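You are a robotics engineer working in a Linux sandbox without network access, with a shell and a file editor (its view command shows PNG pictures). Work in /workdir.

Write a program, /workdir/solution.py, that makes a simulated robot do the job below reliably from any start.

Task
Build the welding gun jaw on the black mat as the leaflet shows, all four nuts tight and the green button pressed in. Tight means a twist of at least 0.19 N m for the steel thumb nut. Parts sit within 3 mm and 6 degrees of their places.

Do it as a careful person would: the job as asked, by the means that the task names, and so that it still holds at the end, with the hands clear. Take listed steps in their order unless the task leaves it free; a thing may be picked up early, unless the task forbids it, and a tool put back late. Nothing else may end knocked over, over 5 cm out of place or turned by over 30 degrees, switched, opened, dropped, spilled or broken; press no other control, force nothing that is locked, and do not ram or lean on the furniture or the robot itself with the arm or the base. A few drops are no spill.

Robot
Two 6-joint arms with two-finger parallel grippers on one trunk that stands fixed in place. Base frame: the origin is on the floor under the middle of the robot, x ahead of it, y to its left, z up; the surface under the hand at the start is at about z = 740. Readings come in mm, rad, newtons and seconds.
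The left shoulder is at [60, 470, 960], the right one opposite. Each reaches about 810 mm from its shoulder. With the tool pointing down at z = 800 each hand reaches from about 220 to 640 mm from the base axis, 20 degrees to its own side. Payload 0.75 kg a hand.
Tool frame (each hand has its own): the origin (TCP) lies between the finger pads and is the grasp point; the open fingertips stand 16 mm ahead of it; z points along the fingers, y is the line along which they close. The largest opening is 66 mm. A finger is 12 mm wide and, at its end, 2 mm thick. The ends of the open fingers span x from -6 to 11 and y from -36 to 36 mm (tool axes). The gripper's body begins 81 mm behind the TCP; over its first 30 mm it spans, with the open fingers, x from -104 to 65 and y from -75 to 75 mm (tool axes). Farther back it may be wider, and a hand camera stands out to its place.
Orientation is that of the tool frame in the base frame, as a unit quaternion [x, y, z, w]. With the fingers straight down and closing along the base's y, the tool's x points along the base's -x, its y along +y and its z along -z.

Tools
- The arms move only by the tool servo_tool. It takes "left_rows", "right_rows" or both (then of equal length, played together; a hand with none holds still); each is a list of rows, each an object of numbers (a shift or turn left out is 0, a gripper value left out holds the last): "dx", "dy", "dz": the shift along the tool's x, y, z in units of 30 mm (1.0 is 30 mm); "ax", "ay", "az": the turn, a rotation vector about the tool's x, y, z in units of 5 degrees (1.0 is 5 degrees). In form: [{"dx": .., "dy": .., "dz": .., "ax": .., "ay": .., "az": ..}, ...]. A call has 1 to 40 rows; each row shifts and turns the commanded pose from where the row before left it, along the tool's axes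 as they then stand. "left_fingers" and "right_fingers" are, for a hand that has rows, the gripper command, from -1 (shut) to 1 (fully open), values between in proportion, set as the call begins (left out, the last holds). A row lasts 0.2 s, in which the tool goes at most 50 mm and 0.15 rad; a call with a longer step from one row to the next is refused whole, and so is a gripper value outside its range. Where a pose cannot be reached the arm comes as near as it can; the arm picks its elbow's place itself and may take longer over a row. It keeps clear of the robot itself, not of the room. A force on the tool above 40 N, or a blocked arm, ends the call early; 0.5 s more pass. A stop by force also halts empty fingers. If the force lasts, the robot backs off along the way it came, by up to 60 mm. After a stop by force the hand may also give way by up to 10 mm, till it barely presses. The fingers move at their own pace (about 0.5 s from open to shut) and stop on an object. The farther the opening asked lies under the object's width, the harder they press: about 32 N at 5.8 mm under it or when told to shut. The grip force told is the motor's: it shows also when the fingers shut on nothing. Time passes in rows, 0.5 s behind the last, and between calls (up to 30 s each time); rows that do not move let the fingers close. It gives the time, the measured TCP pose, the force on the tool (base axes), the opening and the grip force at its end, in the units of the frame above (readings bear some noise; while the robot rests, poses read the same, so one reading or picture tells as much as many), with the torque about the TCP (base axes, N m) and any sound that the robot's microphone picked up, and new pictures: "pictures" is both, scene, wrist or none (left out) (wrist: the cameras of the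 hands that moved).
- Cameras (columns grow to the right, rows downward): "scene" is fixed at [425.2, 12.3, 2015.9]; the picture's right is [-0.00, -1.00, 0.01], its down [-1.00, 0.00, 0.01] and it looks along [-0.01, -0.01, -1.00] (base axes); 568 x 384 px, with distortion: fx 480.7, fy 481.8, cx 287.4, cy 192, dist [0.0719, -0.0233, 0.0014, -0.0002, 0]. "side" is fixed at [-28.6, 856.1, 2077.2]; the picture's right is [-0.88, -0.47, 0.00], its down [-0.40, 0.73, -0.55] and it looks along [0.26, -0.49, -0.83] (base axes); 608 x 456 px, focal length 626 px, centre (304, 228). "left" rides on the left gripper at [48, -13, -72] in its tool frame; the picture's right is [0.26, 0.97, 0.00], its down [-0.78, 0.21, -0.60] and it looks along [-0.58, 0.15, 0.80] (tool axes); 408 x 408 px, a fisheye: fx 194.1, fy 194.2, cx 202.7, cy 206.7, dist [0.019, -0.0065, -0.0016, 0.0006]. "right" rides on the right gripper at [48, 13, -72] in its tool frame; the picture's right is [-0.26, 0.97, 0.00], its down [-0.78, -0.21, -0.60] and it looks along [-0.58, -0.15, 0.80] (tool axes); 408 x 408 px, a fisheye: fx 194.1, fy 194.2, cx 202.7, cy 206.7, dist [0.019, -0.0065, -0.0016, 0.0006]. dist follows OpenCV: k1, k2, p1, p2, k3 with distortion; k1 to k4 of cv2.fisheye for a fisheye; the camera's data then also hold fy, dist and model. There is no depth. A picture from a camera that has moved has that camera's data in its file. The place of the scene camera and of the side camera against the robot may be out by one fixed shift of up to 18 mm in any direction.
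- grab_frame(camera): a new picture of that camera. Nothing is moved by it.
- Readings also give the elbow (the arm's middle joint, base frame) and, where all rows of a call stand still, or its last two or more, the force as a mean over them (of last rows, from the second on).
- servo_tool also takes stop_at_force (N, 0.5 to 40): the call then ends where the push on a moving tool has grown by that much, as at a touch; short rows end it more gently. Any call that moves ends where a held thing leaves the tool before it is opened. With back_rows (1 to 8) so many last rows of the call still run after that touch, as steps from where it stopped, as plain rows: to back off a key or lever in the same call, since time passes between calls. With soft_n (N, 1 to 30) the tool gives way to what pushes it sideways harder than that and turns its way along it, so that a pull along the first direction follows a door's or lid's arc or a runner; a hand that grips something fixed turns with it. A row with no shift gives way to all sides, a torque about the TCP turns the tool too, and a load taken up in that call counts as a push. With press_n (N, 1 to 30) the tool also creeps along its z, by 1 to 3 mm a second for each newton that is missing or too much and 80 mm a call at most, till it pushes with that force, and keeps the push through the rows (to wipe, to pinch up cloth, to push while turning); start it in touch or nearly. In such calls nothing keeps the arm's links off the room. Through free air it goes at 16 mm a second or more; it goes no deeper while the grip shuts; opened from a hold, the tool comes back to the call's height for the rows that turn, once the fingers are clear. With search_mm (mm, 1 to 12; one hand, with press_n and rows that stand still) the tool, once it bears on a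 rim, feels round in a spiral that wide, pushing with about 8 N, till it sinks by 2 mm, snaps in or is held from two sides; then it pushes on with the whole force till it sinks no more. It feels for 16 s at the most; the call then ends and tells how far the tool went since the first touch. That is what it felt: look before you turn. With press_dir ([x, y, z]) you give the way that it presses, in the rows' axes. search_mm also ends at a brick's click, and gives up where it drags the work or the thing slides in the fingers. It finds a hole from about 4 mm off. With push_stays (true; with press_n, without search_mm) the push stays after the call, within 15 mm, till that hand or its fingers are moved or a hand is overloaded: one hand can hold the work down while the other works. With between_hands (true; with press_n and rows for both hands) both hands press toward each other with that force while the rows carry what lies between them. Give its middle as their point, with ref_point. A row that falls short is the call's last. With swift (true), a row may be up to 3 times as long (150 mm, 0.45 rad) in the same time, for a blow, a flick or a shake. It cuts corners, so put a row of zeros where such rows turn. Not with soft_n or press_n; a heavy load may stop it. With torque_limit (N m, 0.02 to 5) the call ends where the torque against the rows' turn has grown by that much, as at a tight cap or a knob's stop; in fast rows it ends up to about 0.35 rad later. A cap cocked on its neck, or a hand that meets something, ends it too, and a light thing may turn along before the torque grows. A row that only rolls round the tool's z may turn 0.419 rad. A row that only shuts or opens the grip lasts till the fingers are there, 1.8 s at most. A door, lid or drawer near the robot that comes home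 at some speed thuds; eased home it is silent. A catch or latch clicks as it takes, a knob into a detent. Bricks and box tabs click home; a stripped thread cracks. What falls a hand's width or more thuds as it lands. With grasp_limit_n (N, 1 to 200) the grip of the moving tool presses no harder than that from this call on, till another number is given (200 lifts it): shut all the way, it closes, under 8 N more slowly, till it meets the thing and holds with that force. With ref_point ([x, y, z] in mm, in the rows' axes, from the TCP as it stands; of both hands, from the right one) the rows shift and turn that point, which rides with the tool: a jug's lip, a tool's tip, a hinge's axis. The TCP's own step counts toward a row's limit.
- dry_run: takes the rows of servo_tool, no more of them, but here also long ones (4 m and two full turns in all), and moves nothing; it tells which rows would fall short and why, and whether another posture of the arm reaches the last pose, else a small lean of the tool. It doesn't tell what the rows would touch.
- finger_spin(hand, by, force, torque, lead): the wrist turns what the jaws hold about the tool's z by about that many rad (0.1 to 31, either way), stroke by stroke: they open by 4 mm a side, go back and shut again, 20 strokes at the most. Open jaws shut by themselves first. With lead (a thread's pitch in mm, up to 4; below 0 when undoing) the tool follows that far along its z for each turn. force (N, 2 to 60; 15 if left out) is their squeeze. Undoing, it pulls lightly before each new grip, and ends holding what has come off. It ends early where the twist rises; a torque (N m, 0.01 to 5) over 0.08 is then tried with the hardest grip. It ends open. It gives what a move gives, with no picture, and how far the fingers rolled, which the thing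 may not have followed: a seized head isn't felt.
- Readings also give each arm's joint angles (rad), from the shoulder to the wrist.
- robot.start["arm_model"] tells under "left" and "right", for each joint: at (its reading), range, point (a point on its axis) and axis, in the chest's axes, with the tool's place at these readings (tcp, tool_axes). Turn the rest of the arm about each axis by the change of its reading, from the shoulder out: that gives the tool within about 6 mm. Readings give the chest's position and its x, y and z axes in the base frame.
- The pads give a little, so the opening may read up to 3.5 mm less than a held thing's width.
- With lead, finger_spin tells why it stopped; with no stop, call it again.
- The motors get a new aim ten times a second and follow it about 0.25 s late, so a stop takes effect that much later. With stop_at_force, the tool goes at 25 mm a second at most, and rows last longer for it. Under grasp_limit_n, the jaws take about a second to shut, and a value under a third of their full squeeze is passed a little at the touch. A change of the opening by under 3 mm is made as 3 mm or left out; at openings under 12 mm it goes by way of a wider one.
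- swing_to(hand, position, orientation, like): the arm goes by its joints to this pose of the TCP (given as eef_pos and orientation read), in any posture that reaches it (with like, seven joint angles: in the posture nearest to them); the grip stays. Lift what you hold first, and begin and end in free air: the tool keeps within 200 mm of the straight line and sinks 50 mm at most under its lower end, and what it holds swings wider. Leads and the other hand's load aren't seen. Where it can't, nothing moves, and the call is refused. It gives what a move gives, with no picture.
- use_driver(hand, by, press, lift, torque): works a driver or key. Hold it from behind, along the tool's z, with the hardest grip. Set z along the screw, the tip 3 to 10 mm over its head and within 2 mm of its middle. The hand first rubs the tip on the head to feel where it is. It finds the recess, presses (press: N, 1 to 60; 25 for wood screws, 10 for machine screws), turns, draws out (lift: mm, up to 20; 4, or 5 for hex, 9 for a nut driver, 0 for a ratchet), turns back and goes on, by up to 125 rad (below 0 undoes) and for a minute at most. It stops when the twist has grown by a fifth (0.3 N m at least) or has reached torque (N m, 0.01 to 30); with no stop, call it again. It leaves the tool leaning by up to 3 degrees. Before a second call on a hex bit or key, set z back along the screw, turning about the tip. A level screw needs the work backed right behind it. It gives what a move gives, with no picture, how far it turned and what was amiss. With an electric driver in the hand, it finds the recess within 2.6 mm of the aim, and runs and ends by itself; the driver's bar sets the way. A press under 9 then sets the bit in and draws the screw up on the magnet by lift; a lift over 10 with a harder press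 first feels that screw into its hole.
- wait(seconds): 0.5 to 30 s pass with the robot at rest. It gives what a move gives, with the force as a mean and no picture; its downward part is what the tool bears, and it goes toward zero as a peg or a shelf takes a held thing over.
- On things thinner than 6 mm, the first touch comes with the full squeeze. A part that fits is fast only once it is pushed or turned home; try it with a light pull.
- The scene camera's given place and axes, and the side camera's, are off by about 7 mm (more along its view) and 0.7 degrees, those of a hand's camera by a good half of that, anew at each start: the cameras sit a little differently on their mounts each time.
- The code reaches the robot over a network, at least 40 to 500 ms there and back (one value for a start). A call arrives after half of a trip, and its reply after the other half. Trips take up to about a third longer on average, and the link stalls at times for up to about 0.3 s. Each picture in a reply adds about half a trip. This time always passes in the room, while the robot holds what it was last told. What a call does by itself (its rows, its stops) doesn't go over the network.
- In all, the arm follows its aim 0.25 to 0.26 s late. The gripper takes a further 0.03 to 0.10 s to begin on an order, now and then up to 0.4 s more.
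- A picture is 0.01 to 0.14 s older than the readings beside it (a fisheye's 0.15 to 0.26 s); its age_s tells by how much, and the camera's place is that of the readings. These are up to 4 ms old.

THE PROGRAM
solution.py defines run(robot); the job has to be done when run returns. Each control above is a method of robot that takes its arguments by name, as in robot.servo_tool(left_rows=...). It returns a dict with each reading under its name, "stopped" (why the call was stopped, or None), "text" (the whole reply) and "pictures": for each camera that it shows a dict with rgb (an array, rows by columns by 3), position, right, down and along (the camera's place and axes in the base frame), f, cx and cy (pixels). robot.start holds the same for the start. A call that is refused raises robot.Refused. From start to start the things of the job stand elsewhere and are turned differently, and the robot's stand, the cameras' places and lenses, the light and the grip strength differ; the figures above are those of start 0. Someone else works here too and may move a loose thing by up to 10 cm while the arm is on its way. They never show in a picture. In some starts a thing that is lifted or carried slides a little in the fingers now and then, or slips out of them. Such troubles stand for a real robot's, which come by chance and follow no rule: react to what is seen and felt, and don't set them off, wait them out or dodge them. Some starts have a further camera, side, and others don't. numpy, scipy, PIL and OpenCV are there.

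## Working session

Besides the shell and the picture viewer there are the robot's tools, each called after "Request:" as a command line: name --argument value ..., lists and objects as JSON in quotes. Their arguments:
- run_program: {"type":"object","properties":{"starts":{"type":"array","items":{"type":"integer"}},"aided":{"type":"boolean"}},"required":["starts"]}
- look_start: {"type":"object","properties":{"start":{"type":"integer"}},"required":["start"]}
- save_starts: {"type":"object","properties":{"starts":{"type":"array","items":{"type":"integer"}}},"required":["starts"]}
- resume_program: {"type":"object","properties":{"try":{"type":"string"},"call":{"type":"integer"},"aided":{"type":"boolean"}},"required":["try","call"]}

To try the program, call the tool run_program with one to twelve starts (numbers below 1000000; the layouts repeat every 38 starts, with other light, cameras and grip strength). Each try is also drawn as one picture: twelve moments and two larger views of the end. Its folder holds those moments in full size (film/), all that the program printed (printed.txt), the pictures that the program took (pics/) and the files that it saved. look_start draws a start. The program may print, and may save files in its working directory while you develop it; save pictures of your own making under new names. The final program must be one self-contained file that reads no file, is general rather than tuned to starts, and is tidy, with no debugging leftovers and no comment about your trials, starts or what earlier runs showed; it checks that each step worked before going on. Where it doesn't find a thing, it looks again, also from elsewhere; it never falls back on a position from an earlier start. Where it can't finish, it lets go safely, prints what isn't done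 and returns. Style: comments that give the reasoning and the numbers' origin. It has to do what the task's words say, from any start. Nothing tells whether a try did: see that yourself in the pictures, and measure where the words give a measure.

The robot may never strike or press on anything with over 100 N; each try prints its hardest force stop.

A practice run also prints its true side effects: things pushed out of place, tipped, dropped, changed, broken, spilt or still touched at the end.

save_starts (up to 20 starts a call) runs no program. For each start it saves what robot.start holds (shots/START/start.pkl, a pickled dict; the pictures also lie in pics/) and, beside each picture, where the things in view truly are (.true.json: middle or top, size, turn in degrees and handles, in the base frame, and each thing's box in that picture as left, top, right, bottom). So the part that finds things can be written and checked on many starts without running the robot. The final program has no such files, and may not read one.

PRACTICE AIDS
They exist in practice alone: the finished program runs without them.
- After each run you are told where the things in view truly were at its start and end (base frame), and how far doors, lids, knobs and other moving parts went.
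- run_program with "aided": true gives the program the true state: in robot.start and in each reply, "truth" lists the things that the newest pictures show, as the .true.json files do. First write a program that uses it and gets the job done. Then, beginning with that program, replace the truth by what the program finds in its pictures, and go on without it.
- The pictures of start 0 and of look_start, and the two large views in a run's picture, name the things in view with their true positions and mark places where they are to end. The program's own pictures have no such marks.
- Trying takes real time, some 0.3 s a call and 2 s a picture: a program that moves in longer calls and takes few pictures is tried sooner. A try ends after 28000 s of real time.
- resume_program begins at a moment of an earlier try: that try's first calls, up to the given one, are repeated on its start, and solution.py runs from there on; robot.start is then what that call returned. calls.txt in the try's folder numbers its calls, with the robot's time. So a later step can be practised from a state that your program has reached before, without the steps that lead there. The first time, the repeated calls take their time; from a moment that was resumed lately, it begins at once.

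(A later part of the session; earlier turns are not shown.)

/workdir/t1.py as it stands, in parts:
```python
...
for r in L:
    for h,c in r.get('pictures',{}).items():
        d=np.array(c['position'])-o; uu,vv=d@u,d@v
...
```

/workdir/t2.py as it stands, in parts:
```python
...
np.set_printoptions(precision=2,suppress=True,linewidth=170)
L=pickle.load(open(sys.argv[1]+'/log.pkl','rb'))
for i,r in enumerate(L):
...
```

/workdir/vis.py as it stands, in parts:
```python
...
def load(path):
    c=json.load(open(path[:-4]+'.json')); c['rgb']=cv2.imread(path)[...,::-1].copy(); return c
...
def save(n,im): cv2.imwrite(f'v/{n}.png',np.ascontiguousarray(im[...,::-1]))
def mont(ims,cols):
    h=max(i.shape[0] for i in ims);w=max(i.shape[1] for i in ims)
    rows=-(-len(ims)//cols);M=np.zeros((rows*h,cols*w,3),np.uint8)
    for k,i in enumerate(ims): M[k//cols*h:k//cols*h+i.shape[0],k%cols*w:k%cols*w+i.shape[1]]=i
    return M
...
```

Request:
run_program --starts '[6,26,11,27]' --aided true

```text
start 6: the program ran to its end; ended at 140 s after 62 calls; force stops 0; side effects: none; picture: runs/006_start6/film.png
truly, at the start (base frame, mm): brown insulating strip middle [307.0, -250.0, 755.0], turned -90.0 degrees; white insulating sleeve middle [639.0, 220.0, 755.0], turned 105.0 degrees; white thrust washer middle [580.0, 437.0, 769.0], turned -90.0 degrees; brown insulating washer middle [580.0, 287.0, 768.0], turned -90.0 degrees; brown insulating strip middle [365.0, -250.0, 755.0], turned -90.0 degrees; white insulating sleeve middle [387.0, 485.0, 755.0], turned -54.0 degrees; white thrust washer middle [580.0, 362.0, 769.0], turned -90.0 degrees; brown insulating washer middle [525.0, 287.0, 768.0], turned -90.0 degrees; straight copper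 arm middle [343.0, 45.0, 749.0], turned -90.0 degrees; brass pivot bush middle [375.0, 67.0, 755.0], turned -80.0 degrees; hooked copper arm middle [292.0, 394.0, 749.0], turned -94.0 degrees; small air cylinder middle [425.0, -257.0, 754.0], turned -90.0 degrees; steel link pin middle [465.0, 542.0, 751.0], turned 25.0 degrees; black spacer middle [571.0, 499.0, 749.0], turned 36.0 degrees; blue handle plate middle [580.0, -290.0, 760.0], turned 101.0 degrees; green trigger button middle [567.0, 231.0, 749.0], turned 88.0 degrees
truly, at the end (base frame, mm): brown insulating strip middle [307.0, -250.0, 755.0], turned -90.0 degrees; white insulating sleeve middle [639.0, 220.0, 755.0], turned 105.0 degrees; white thrust washer middle [580.0, 437.0, 769.0], turned -90.0 degrees; brown insulating washer middle [580.0, 287.0, 768.0], turned -90.0 degrees; brown insulating strip middle [365.0, -250.0, 755.0], turned -90.0 degrees; white insulating sleeve middle [387.0, 485.0, 755.0], turned -54.0 degrees; white thrust washer middle [580.0, 362.0, 769.0], turned -90.0 degrees; brown insulating washer middle [525.0, 287.0, 768.0], turned -90.0 degrees; straight copper arm middle [343.0, 45.0, 749.0], turned -90.0 degrees; brass pivot bush middle [375.0, 67.0, 755.0], turned -80.0 degrees; hooked copper arm middle [292.0, 394.0, 749.0], turned -94.0 degrees; small air cylinder middle [425.0, -257.0, 754.0], turned -90.0 degrees; steel link pin middle [465.0, 542.0, 751.0], turned 25.0 degrees; black spacer middle [571.0, 499.0, 749.0], turned 36.0 degrees; blue handle plate middle [580.0, -290.0, 760.0], turned 101.0 degrees; green trigger button middle [567.0, 231.0, 749.0], turned 88.0 degrees
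] F [-0.6, -0.1, -1.6] w 66.0 None 90.9
GO straight copper arm right [344.8  48.3 871.5] err [ -0.5  -2.8 -12.5] [-1.25  0.48 -0.23] F [0.6, -0.3, -1.9] w 66.0 None 92.7
GO straight copper arm right [364.8  39.8 824.8] err [-0.1  2.9  6.7] [ 0.11 -0.19  0.16] F [-3.5, -5.5, 0.2] w 66.0 None 95.3
GO straight copper arm right [326.9  60.6 824.8] err [1.5 0.3 2.8] [-0.08  0.01 -0.6 ] F [-4.5, -8.5, 0.0] w 66.0 None 99.3
GO straight copper arm right [349.   55.9 822.3] err [ -3.   -1.5 -17.5] [-1.5   0.85  0.15] F [3.6, 8.0, -1.6] w 66.0 None 101.9
GO  right [349.   55.9 900. ] err [ -3.5  -1.1 -22.9] [-1.81  0.94 -0.02] F [-0.1, 0.8, -1.8] w 66.0 None 102.9
GO small air cylinder right [ 446.6 -244.4  874. ] err [ -1.2  -0.  -11.6] [-0.06  1.53 -0.25] F [2.9, 2.8, -1.9] w 66.0 None 105.5
GO small air cylinder right [ 446.7 -269.4  829. ] err [-2.   5.2  5.8] [ 0.92 -0.12 -0.17] F [1.5, 0.6, 1.3] w 66.0 None 108.1
GO small air cylinder right [ 424.9 -232.   829. ] err [-0.9  1.2  5.2] [ 0.81  0.   -0.67] F [-4.5, -2.3, -0.3] w 66.0 None 112.1
GO small air cylinder right [ 402.7 -270.   823.7] err [ 0.6  9.  -1.9] [-5.58  4.37  9.02] F [4.0, 2.3, -3.3] w 66.0 None 114.7
GO  right [ 402.7 -270.   900. ] err [ 3.  13.4 -8.8] [-5.61  4.66  8.53] F [-0.1, 0.2, -3.3] w 66.0 None 116.3
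GO blue handle plate right [ 603.6 -281.8  880. ] err [-7.3 43.6 -5.6] [-3.74  1.47  9.5 ] F [-6.0, -2.1, 0.1] w 66.0 None 118.3
GO blue handle plate right [ 598.9 -306.4  835. ] err [ -8.6  39.6 -26.9] [-4.44  3.86  9.18] F [10.9, 4.5, -1.5] w 66.0 None 120.9
GO blue handle plate right [ 584.7 -265.5  835. ] err [-14.3  32.8 -27. ] [-4.85  3.89  8.79] F [-1.4, -0.5, -2.1] w 66.0 None 124.9
GO blue handle plate right [ 555.6 -298.5  829.7] err [ -6.8  30.6 -19.3] [-4.33  3.38  9.15] F [4.6, 2.3, -3.4] w 66.0 None 127.7
GO  right [ 555.6 -298.5  900. ] err [ -5.2  34.2 -25.4] [-4.42  3.52  8.99] F [1.6, -1.3, -2.5] w 66.0 None 128.7
GO brown insulating strip right [ 385.3 -235.4  875. ] err [-11.6   4.1  -7. ] [-4.48  1.93  9.01] F [0.1, -0.8, -0.5] w 66.0 None 130.8
GO brown insulating strip right [ 387.8 -260.2  830. ] err [-6.4  7.6  4.5] [-3.9   0.95  9.13] F [0.3, -0.3, 1.8] w 66.0 None 133.4
GO brown insulating strip right [ 362.5 -225.1  830. ] err [-11.    0.4  -0.9] [-4.21  1.33  8.82] F [1.7, 1.4, 1.1] w 66.0 None 137.4
GO brown insulating strip right [ 375.1 -242.7  828.3] err [-12.5   1.9  -9.7] [-5.02  3.03  9.25] F [3.8, 1.8, -2.1] w 66.0 None 140.0
real 106.19831085205078

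start 26: the program ran to its end; ended at 150 s after 62 calls; force stops 2, the hardest at 40 N; side effects: none; picture: runs/006_start26/film.png
truly, at the start (base frame, mm): brown insulating strip middle [244.0, -259.0, 755.0], turned -85.0 degrees; white insulating sleeve middle [329.0, 349.0, 755.0], turned 100.0 degrees; white thrust washer middle [530.0, 437.0, 769.0], turned -90.0 degrees; brown insulating washer middle [530.0, 287.0, 768.0], turned -90.0 degrees; brown insulating strip middle [302.0, -254.0, 755.0], turned -85.0 degrees; white insulating sleeve middle [206.0, 314.0, 755.0], turned 110.0 degrees; white thrust washer middle [530.0, 362.0, 769.0], turned -90.0 degrees; brown insulating washer middle [475.0, 287.0, 768.0], turned -90.0 degrees; straight copper arm middle [326.0, 22.0, 749.0], turned -92.0 degrees; brass pivot bush middle [434.0, 242.0, 755.0], turned -102.0 degrees; hooked copper arm middle [280.0, 357.0, 749.0], turned -90.0 degrees; small air cylinder middle [380.0, -246.0, 754.0], turned -89.0 degrees; steel link pin middle [585.0, 126.0, 751.0], turned 154.0 degrees; black spacer middle [386.0, 269.0, 767.0], turned -122.0 degrees; blue handle plate middle [492.0, -295.0, 760.0], turned 91.0 degrees; green trigger button middle [590.0, 455.0, 749.0], turned -132.0 degrees
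truly, at the end (base frame, mm): brown insulating strip middle [244.0, -259.0, 755.0], turned -85.0 degrees; white insulating sleeve middle [329.0, 349.0, 755.0], turned 100.0 degrees; white thrust washer middle [510.0, 497.0, 743.0], turned -75.0 degrees; brown insulating washer middle [529.0, 288.0, 768.0], turned -90.0 degrees; brown insulating strip middle [302.0, -254.0, 755.0], turned -85.0 degrees; white insulating sleeve middle [206.0, 314.0, 755.0], turned 110.0 degrees; white thrust washer middle [530.0, 365.0, 769.0], turned -91.0 degrees; brown insulating washer middle [483.0, 288.0, 768.0], turned -72.0 degrees; straight copper arm middle [326.0, 22.0, 749.0], turned -92.0 degrees; brass pivot bush middle [434.0, 242.0, 755.0], turned -102.0 degrees; hooked copper arm middle [276.0, 357.0, 749.0], turned -103.0 degrees; small air cylinder middle [380.0, -246.0, 754.0], turned -89.0 degrees; steel link pin middle [597.0, 175.0, 747.0], turned 89.0 degrees; black spacer middle [385.0, 270.0, 767.0], turned -122.0 degrees; blue handle plate middle [492.0, -295.0, 760.0], turned 91.0 degrees; green trigger button middle [590.0, 455.0, 749.0], turned -132.0 degrees
1.09  0.04] F [4.7, 5.3, -2.3] w 66.0 None 98.1
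GO straight copper arm right [332.9  34.7 870.7] err [-1.8 -5.3 -1.4] [-0.36 -0.14 -0.12] F [-4.0, -7.8, -0.7] w 66.0 None 100.3
GO straight copper arm right [351.   22.7 824. ] err [-4.2 -2.1  2.2] [-0.11 -0.12  0.46] F [-4.6, -6.6, -0.4] w 66.0 None 103.1
GO straight copper arm right [312.9  43.3 824. ] err [ 0.  -4.2  1.3] [-0.37 -0.19 -0.52] F [0.0, -1.3, 1.4] w 66.0 None 107.3
GO straight copper arm right [331.9  33.  822.3] err [ -5.2  -4.5 -16. ] [-1.88  0.71  0.4 ] F [4.9, 8.5, -2.1] w 66.0 None 110.1
GO  right [331.9  33.  900. ] err [ -4.9  -6.4 -22.1] [-2.09  0.87  0.15] F [-0.7, -1.2, -2.7] w 66.0 None 111.3
GO small air cylinder right [ 400.5 -231.7  874. ] err [-4.9 -3.  -7.8] [-0.34  1.09  0.17] F [4.6, 4.1, -1.1] w 66.0 None 113.8
GO small air cylinder right [ 402.7 -256.6  829. ] err [-1.8  2.8  7.1] [ 0.65 -0.26  0.52] F [0.9, 1.4, 1.9] w 66.0 None 116.6
GO small air cylinder right [ 377.8 -221.1  829. ] err [-2.  -1.2  4.8] [ 0.65 -0.13 -0.37] F [-2.2, -1.2, 0.4] w 66.0 None 120.8
GO small air cylinder right [ 390.2 -238.9  827.3] err [-5.  -0.7 -5.8] [-0.13  1.05  0.21] F [4.2, 2.7, -1.2] w 66.0 None 123.6
GO  right [ 390.2 -238.9  900. ] err [ -8.   -3.8 -11.4] [-0.37  1.46  0.07] F [-0.8, -0.8, -3.2] w 66.0 None 124.8
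GO blue handle plate right [ 515.2 -285.6  880. ] err [-7.4  0.   0.9] [0.63 0.36 0.32] F [-6.0, -2.9, -0.9] w 66.0 None 126.5
GO blue handle plate right [ 511.7 -310.4  835. ] err [-2.   2.3  5.6] [ 0.76 -0.26  0.5 ] F [2.0, 0.9, 1.4] w 66.0 None 129.3
GO blue handle plate right [ 495.5 -270.2  835. ] err [-2.4 -2.2  3.9] [ 0.66  0.12 -0.4 ] F [-2.5, -2.4, 0.1] w 66.0 None 133.5
GO blue handle plate right [ 468.  -304.7  829.7] err [-0.9  2.7 -6.1] [-3.31  4.15  5.77] F [4.7, 0.4, -2.6] w 66.0 None 136.2
GO  right [ 468.  -304.7  900. ] err [ -2.5   2.3 -13.7] [-3.29  4.42  5.55] F [-1.8, -0.5, -2.8] w 66.0 None 137.7
GO brown insulating strip right [ 320.7 -237.4  875. ] err [ -5.1 -12.5   6.5] [-2.94  2.56  5.32] F [-3.6, -3.1, -0.2] w 66.0 None 140.1
GO brown insulating strip right [ 325.7 -261.8  830. ] err [-3.3 -8.2 11.3] [-2.54  2.27  6.07] F [1.4, 0.8, 1.6] w 66.0 None 142.8
GO brown insulating strip right [ 296.9 -229.5  830. ] err [ -5.4 -14.8   7.1] [-3.04  2.62  5.33] F [1.2, 0.8, 0.3] w 66.0 None 147.1
GO brown insulating strip right [ 311.3 -245.7  828.3] err [ -5.9 -13.2   2.2] [-3.63  3.63  5.94] F [2.7, 3.0, -2.4] w 66.0 None 149.8
real 118.75752353668213

start 11: the program ran to its end; ended at 141 s after 62 calls; force stops 0; side effects: none; picture: runs/006_start11/film.png
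truly, at the start (base frame, mm): brown insulating strip middle [348.0, -219.0, 755.0], turned -93.0 degrees; white insulating sleeve middle [719.0, 424.0, 755.0], turned 65.0 degrees; white thrust washer middle [630.0, 437.0, 769.0], turned -90.0 degrees; brown insulating washer middle [630.0, 287.0, 768.0], turned -90.0 degrees; brown insulating strip middle [406.0, -221.0, 755.0], turned -93.0 degrees; white insulating sleeve middle [578.0, 493.0, 755.0], turned 125.0 degrees; white thrust washer middle [630.0, 362.0, 769.0], turned -90.0 degrees; brown insulating washer middle [575.0, 287.0, 768.0], turned -90.0 degrees; straight copper arm middle [359.0, 35.0, 749.0], turned -86.0 degrees; brass pivot bush middle [447.0, 101.0, 755.0], turned 156.0 degrees; hooked copper arm middle [380.0, 357.0, 749.0], turned -90.0 degrees; small air cylinder middle [473.0, -237.0, 754.0], turned -88.0 degrees; steel link pin middle [508.0, 539.0, 751.0], turned 18.0 degrees; black spacer middle [371.0, 190.0, 749.0], turned -67.0 degrees; blue handle plate middle [631.0, -266.0, 760.0], turned 171.0 degrees; green trigger button middle [713.0, 485.0, 749.0], turned 93.0 degrees
truly, at the end (base frame, mm): brown insulating strip middle [348.0, -219.0, 755.0], turned -93.0 degrees; white insulating sleeve middle [719.0, 424.0, 755.0], turned 65.0 degrees; white thrust washer middle [630.0, 437.0, 769.0], turned -90.0 degrees; brown insulating washer middle [630.0, 287.0, 768.0], turned -90.0 degrees; brown insulating strip middle [406.0, -221.0, 755.0], turned -93.0 degrees; white insulating sleeve middle [578.0, 493.0, 755.0], turned 125.0 degrees; white thrust washer middle [630.0, 362.0, 769.0], turned -90.0 degrees; brown insulating washer middle [575.0, 287.0, 768.0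], turned -90.0 degrees; straight copper arm middle [359.0, 35.0, 749.0], turned -86.0 degrees; brass pivot bush middle [447.0, 101.0, 755.0], turned 156.0 degrees; hooked copper arm middle [380.0, 357.0, 749.0], turned -90.0 degrees; small air cylinder middle [473.0, -237.0, 754.0], turned -88.0 degrees; steel link pin middle [508.0, 539.0, 751.0], turned 18.0 degrees; black spacer middle [371.0, 190.0, 749.0], turned -67.0 degrees; blue handle plate middle [631.0, -266.0, 760.0], turned 171.0 degrees; green trigger button middle [713.0, 485.0, 749.0], turned 93.0 degrees
1.54  0.16] F [-0.7, -1.4, -2.2] w 66.0 None 92.3
GO straight copper arm right [360.9  38.3 871.5] err [  2.1  -2.  -15.4] [-1.16  0.36  0.01] F [5.1, 8.8, -0.8] w 66.0 None 94.3
GO straight copper arm right [380.6  29.1 824.8] err [0.4 2.1 5.9] [ 0.37 -0.36  0.39] F [-5.8, -8.7, 0.1] w 66.0 None 96.9
GO straight copper arm right [343.4  51.1 824.8] err [2.5 0.2 4.1] [ 0.3  -0.25 -0.61] F [-0.3, -2.7, 1.6] w 66.0 None 100.9
GO straight copper arm right [365.4  45.7 822.3] err [ -1.9  -2.  -16.2] [-1.33  0.65  0.12] F [3.1, 5.9, -2.0] w 66.0 None 103.5
GO  right [365.4  45.7 900. ] err [ -1.6  -2.  -21. ] [-1.54  0.8   0.02] F [-1.0, -0.1, -2.0] w 66.0 None 104.5
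GO small air cylinder right [ 494.8 -224.7  874. ] err [-2.2  2.5 -9.5] [ 0.24  0.89 -0.14] F [5.1, 3.8, -1.3] w 66.0 None 106.9
GO small air cylinder right [ 494.5 -249.7  829. ] err [-0.   3.1  4. ] [ 0.83  0.01 -0.17] F [2.8, 1.0, 0.5] w 66.0 None 109.5
GO small air cylinder right [ 473.2 -212.   829. ] err [-1.3  0.5  0.9] [ 0.49  0.16 -0.73] F [-0.8, -0.5, 1.5] w 66.0 None 113.5
GO small air cylinder right [ 450.5 -249.7  823.7] err [ 0.7  4.9 -5.7] [-3.58  3.2   5.55] F [4.1, 1.5, -2.0] w 66.0 None 116.2
GO  right [ 450.5 -249.7  900. ] err [  0.9   5.1 -11.3] [-3.43  3.54  5.24] F [-0.1, -0.4, -3.5] w 66.0 None 117.8
GO blue handle plate right [ 634.6 -264.7  882.5] err [-0.9 26.5 -3.4] [-2.28  1.46  6.05] F [-8.2, -2.9, -0.1] w 66.0 None 119.7
GO blue handle plate right [ 637.6 -286.6  836. ] err [ -4.3  22.9 -25.8] [-2.99  3.55  5.74] F [7.3, 2.7, -1.9] w 66.0 None 122.2
GO blue handle plate right [ 623.  -245.9  836. ] err [ -7.7  19.6 -25.4] [-2.99  3.65  5.1 ] F [10.8, 4.3, -1.9] w 66.0 None 126.2
GO blue handle plate right [ 606.7 -274.7  829.7] err [ -4.4  18.7 -20.1] [-2.82  3.49  6.  ] F [6.3, 2.5, -2.7] w 66.0 None 129.0
GO  right [ 606.7 -274.7  900. ] err [ -3.9  20.4 -25.7] [-2.68  3.78  5.82] F [-0.4, -0.5, -3.0] w 66.0 None 130.0
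GO brown insulating strip right [ 426.3 -206.4  875. ] err [-7.5  1.5 -7.8] [-3.17  2.35  5.73] F [-2.1, -2.8, -2.2] w 66.0 None 132.2
GO brown insulating strip right [ 428.8 -231.3  830. ] err [-2.2  4.   6.6] [-2.35  1.09  5.96] F [0.9, 1.7, 1.5] w 66.0 None 134.8
GO brown insulating strip right [ 403.5 -196.1  830. ] err [-6.8 -1.   0.1] [-2.67  1.49  5.38] F [0.3, -1.2, 0.2] w 66.0 None 138.8
GO brown insulating strip right [ 385.  -236.1  824.7] err [-2.6  2.1 -2.6] [-6.47  3.91 11.44] F [3.5, 2.6, -1.7] w 66.0 None 141.3
real 105.97219061851501

start 27: the program ran to its end; ended at 164 s after 59 calls; force stops 0; side effects: none; picture: runs/006_start27/film.png
truly, at the start (base frame, mm): brown insulating strip middle [297.0, -289.0, 755.0], turned -100.0 degrees; white insulating sleeve middle [312.0, 296.0, 746.0], turned 175.0 degrees; white thrust washer middle [580.0, 437.0, 769.0], turned -90.0 degrees; brown insulating washer middle [580.0, 287.0, 768.0], turned -90.0 degrees; brown insulating strip middle [354.0, -300.0, 755.0], turned -100.0 degrees; white insulating sleeve middle [651.0, 471.0, 755.0], turned 71.0 degrees; white thrust washer middle [580.0, 362.0, 769.0], turned -90.0 degrees; brown insulating washer middle [525.0, 287.0, 768.0], turned -90.0 degrees; straight copper arm middle [370.0, 5.0, 749.0], turned -100.0 degrees; brass pivot bush middle [285.0, 323.0, 749.0], turned -50.0 degrees; hooked copper arm middle [330.0, 357.0, 749.0], turned -90.0 degrees; small air cylinder middle [421.0, -280.0, 754.0], turned -98.0 degrees; steel link pin middle [505.0, 531.0, 751.0], turned 19.0 degrees; black spacer middle [362.0, 219.0, 749.0], turned -172.0 degrees; blue handle plate middle [560.0, -268.0, 760.0], turned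 173.0 degrees; green trigger button middle [424.0, 232.0, 749.0], turned 53.0 degrees
truly, at the end (base frame, mm): brown insulating strip middle [297.0, -289.0, 755.0], turned -100.0 degrees; white insulating sleeve middle [312.0, 296.0, 746.0], turned 175.0 degrees; white thrust washer middle [580.0, 437.0, 769.0], turned -90.0 degrees; brown insulating washer middle [580.0, 287.0, 768.0], turned -90.0 degrees; brown insulating strip middle [354.0, -300.0, 755.0], turned -100.0 degrees; white insulating sleeve middle [651.0, 471.0, 755.0], turned 71.0 degrees; white thrust washer middle [580.0, 362.0, 769.0], turned -90.0 degrees; brown insulating washer middle [525.0, 287.0, 768.0], turned -90.0 degrees; straight copper arm middle [370.0, 5.0, 749.0], turned -100.0 degrees; brass pivot bush middle [285.0, 323.0, 749.0], turned -50.0 degrees; hooked copper arm middle [330.0, 357.0, 749.0], turned -90.0 degrees; small air cylinder middle [421.0, -280.0, 754.0], turned -98.0 degrees; steel link pin middle [505.0, 531.0, 751.0], turned 19.0 degrees; black spacer middle [362.0, 219.0, 749.0], turned -172.0 degrees; blue handle plate middle [560.0, -268.0, 760.0], turned 173.0 degrees; green trigger button middle [424.0, 232.0, 749.0], turned 53.0 degrees
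 0.   0.53] F [-1.1, -1.8, 1.4] w 66.1 None 105.2
GO straight copper arm right [377.9  17.1 870.7] err [ -0.3  -3.3 -16.3] [-1.36  1.14 -0.09] F [-0.6, -1.6, -2.4] w 66.1 None 107.8
GO straight copper arm right [395.    3.6 824. ] err [-1.   1.1  5. ] [0.35 0.11 0.27] F [-5.6, -7.6, 0.2] w 66.1 None 111.0
GO straight copper arm right [358.7  27.3 824. ] err [ 0.7 -0.2  1.9] [ 0.22  0.14 -0.47] F [-4.0, -7.7, 0.5] w 66.1 None 115.5
GO straight copper arm right [376.8  15.4 822.3] err [ -4.5  -1.7 -18. ] [-1.33  1.3   0.46] F [4.0, 7.6, -1.4] w 66.1 None 118.6
GO  right [376.8  15.4 900. ] err [ -3.8  -2.9 -21.9] [-1.59  1.3   0.39] F [-0.3, 0.3, -1.1] w 66.1 None 120.2
GO small air cylinder right [ 443.1 -268.4  874. ] err [ -4.8   2.9 -12.2] [ 0.09  1.56 -0.1 ] F [4.1, 3.3, -0.9] w 66.1 None 122.9
GO small air cylinder right [ 442.1 -293.3  829. ] err [-1.1  4.3  5.7] [ 1.28 -0.13  0.3 ] F [0.5, -0.1, 1.7] w 66.1 None 126.0
GO small air cylinder right [ 422. -255.  829.] err [-1.3  1.2  3.5] [ 0.98  0.14 -0.27] F [-2.0, -1.5, -0.2] w 66.1 None 130.6
GO small air cylinder right [ 398.1 -292.   823.7] err [ 1.  11.2 -5.4] [-6.67  5.72 12.25] F [3.3, 1.9, -1.7] w 66.1 None 133.4
GO  right [ 398.1 -292.   900. ] err [  4.2  15.3 -11.1] [-6.62  6.19 11.43] F [0.7, -0.1, -2.6] w 66.1 None 135.2
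GO blue handle plate right [ 583.2 -258.6  880. ] err [ -9.8  47.9 -19. ] [-5.72  4.15 11.41] F [-5.7, -3.3, 0.3] w 66.1 None 137.5
GO blue handle plate right [ 579.7 -283.4  835. ] err [-11.8  44.3 -38.5] [-6.66  6.43 11.88] F [10.2, 5.3, -2.4] w 66.1 None 140.6
GO blue handle plate right [ 563.5 -243.2  835. ] err [-17.7  36.1 -39.8] [-6.9   6.18 11.47] F [-1.6, -1.8, -1.6] w 66.1 None 145.2
GO blue handle plate right [ 536.  -277.7  829.7] err [ -9.4  34.  -28.4] [-6.71  5.93 11.96] F [4.6, 2.8, -3.2] w 66.1 None 148.5
GO  right [ 536.  -277.7  900. ] err [ -5.9  40.3 -33.1] [-6.56  6.11 11.77] F [0.3, 0.3, -2.7] w 66.1 None 150.0
GO brown insulating strip right [ 375.6 -287.5  875. ] err [ 2.7  7.5 -7.7] [-6.13  5.13 11.5 ] F [3.5, 2.0, -1.8] w 66.1 None 152.6
GO brown insulating strip right [ 375.7 -312.5  830. ] err [7.1 7.1 8.8] [-5.68  3.66 11.97] F [0.3, 0.8, 2.3] w 66.1 None 155.7
GO brown insulating strip right [ 354. -275.  830.] err [-2.3 -1.2 -0.3] [-6.17  4.55 11.33] F [3.0, 1.4, -0.7] w 66.1 None 160.2
GO brown insulating strip right [ 364.8 -293.8  828.3] err [-0.3  2.8 -5.3] [-6.32  5.25 11.86] F [3.0, 1.8, -2.6] w 66.1 None 163.3
real 111.5221300125122
```

```bash
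cd /workdir; ls runs; grep -h real runs/00[6-9]*/printed.txt
```

```text
003_start0
004_start20
005_start20
006_start11
006_start26
006_start27
006_start6
real 105.97219061851501
real 118.75752353668213
real 111.5221300125122
real 106.19831085205078
```

```bash
cd /workdir; grep -v "None" runs/006_start26/printed.txt | cut -c1-330; cat > t3.py <<'E'
from vis import *
import pickle,sys
L=[r for r in pickle.load(open(sys.argv[1]+'/log.pkl','rb')) if r.get('pictures')]
a,b=int(sys.argv[2]),int(sys.argv[3])
ims=[]
for i,r in list(enumerate(L))[a:b]:
    for h,c in r['pictures'].items():
        im=c['rgb'][::-1,::-1][90:].copy();cv2.putText(im,f'{i} {r["tag"][:12]}',(5,15),0,0.5,(255,255,0),1);ims.append(im)
save('a',mont(ims,4))
E
python3 t3.py runs/006_start6 0 24
```

```text
GO wwash left [512.4 438.2 822. ] err [  2.8  -1.  -51. ] [-1.26  2.34  5.45] F [-5.5, 1.5, 7.3] w 65.8 stopped in row 6 (left hand): the force on the tool passed its limit at 40 N (the readings are from after the stop); the commanded pose is now the measured one 42.2
GO green trigger button left [615.  454.3 809. ] err [-45.1 -14.  -37.7] [-1.58  1.86  2.19] F [10.5, 2.1, 2.3] w 66.0 stopped in row 8 (left hand): the force on the tool passed its limit at 40 N (the readings are from after the stop); the commanded pose is now the measured one 74.9
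real 118.75752353668213
```

View /workdir/v/a.png

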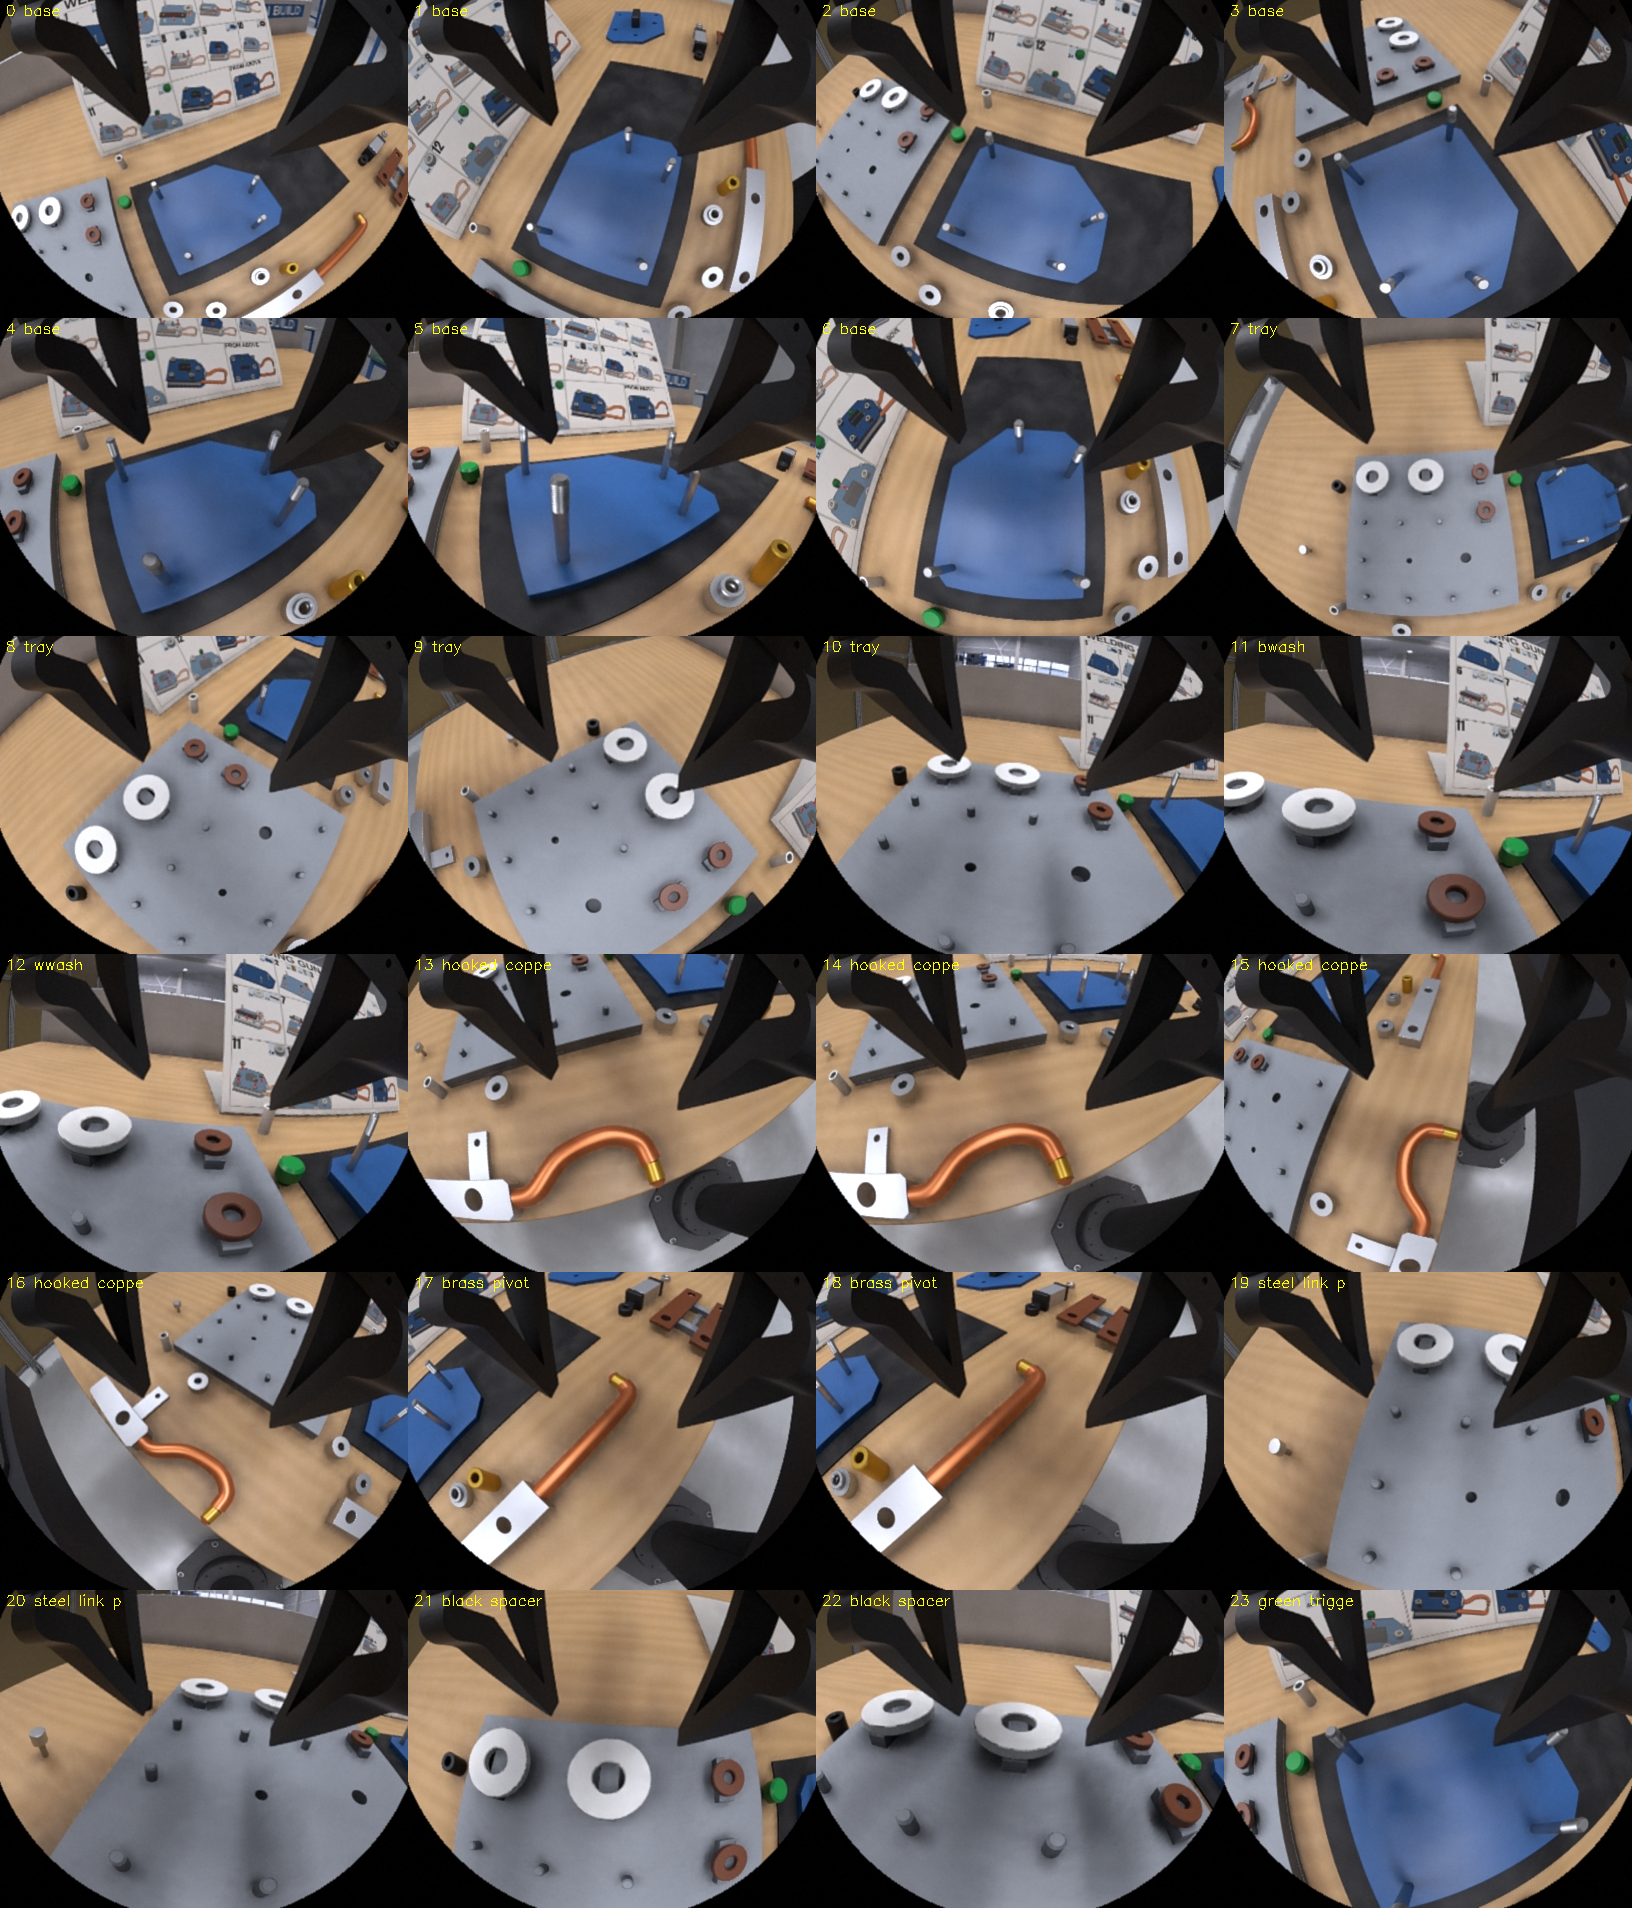

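```bash
cd /workdir; python3 t3.py runs/006_start11 28 48
```

```text
(no output)
```

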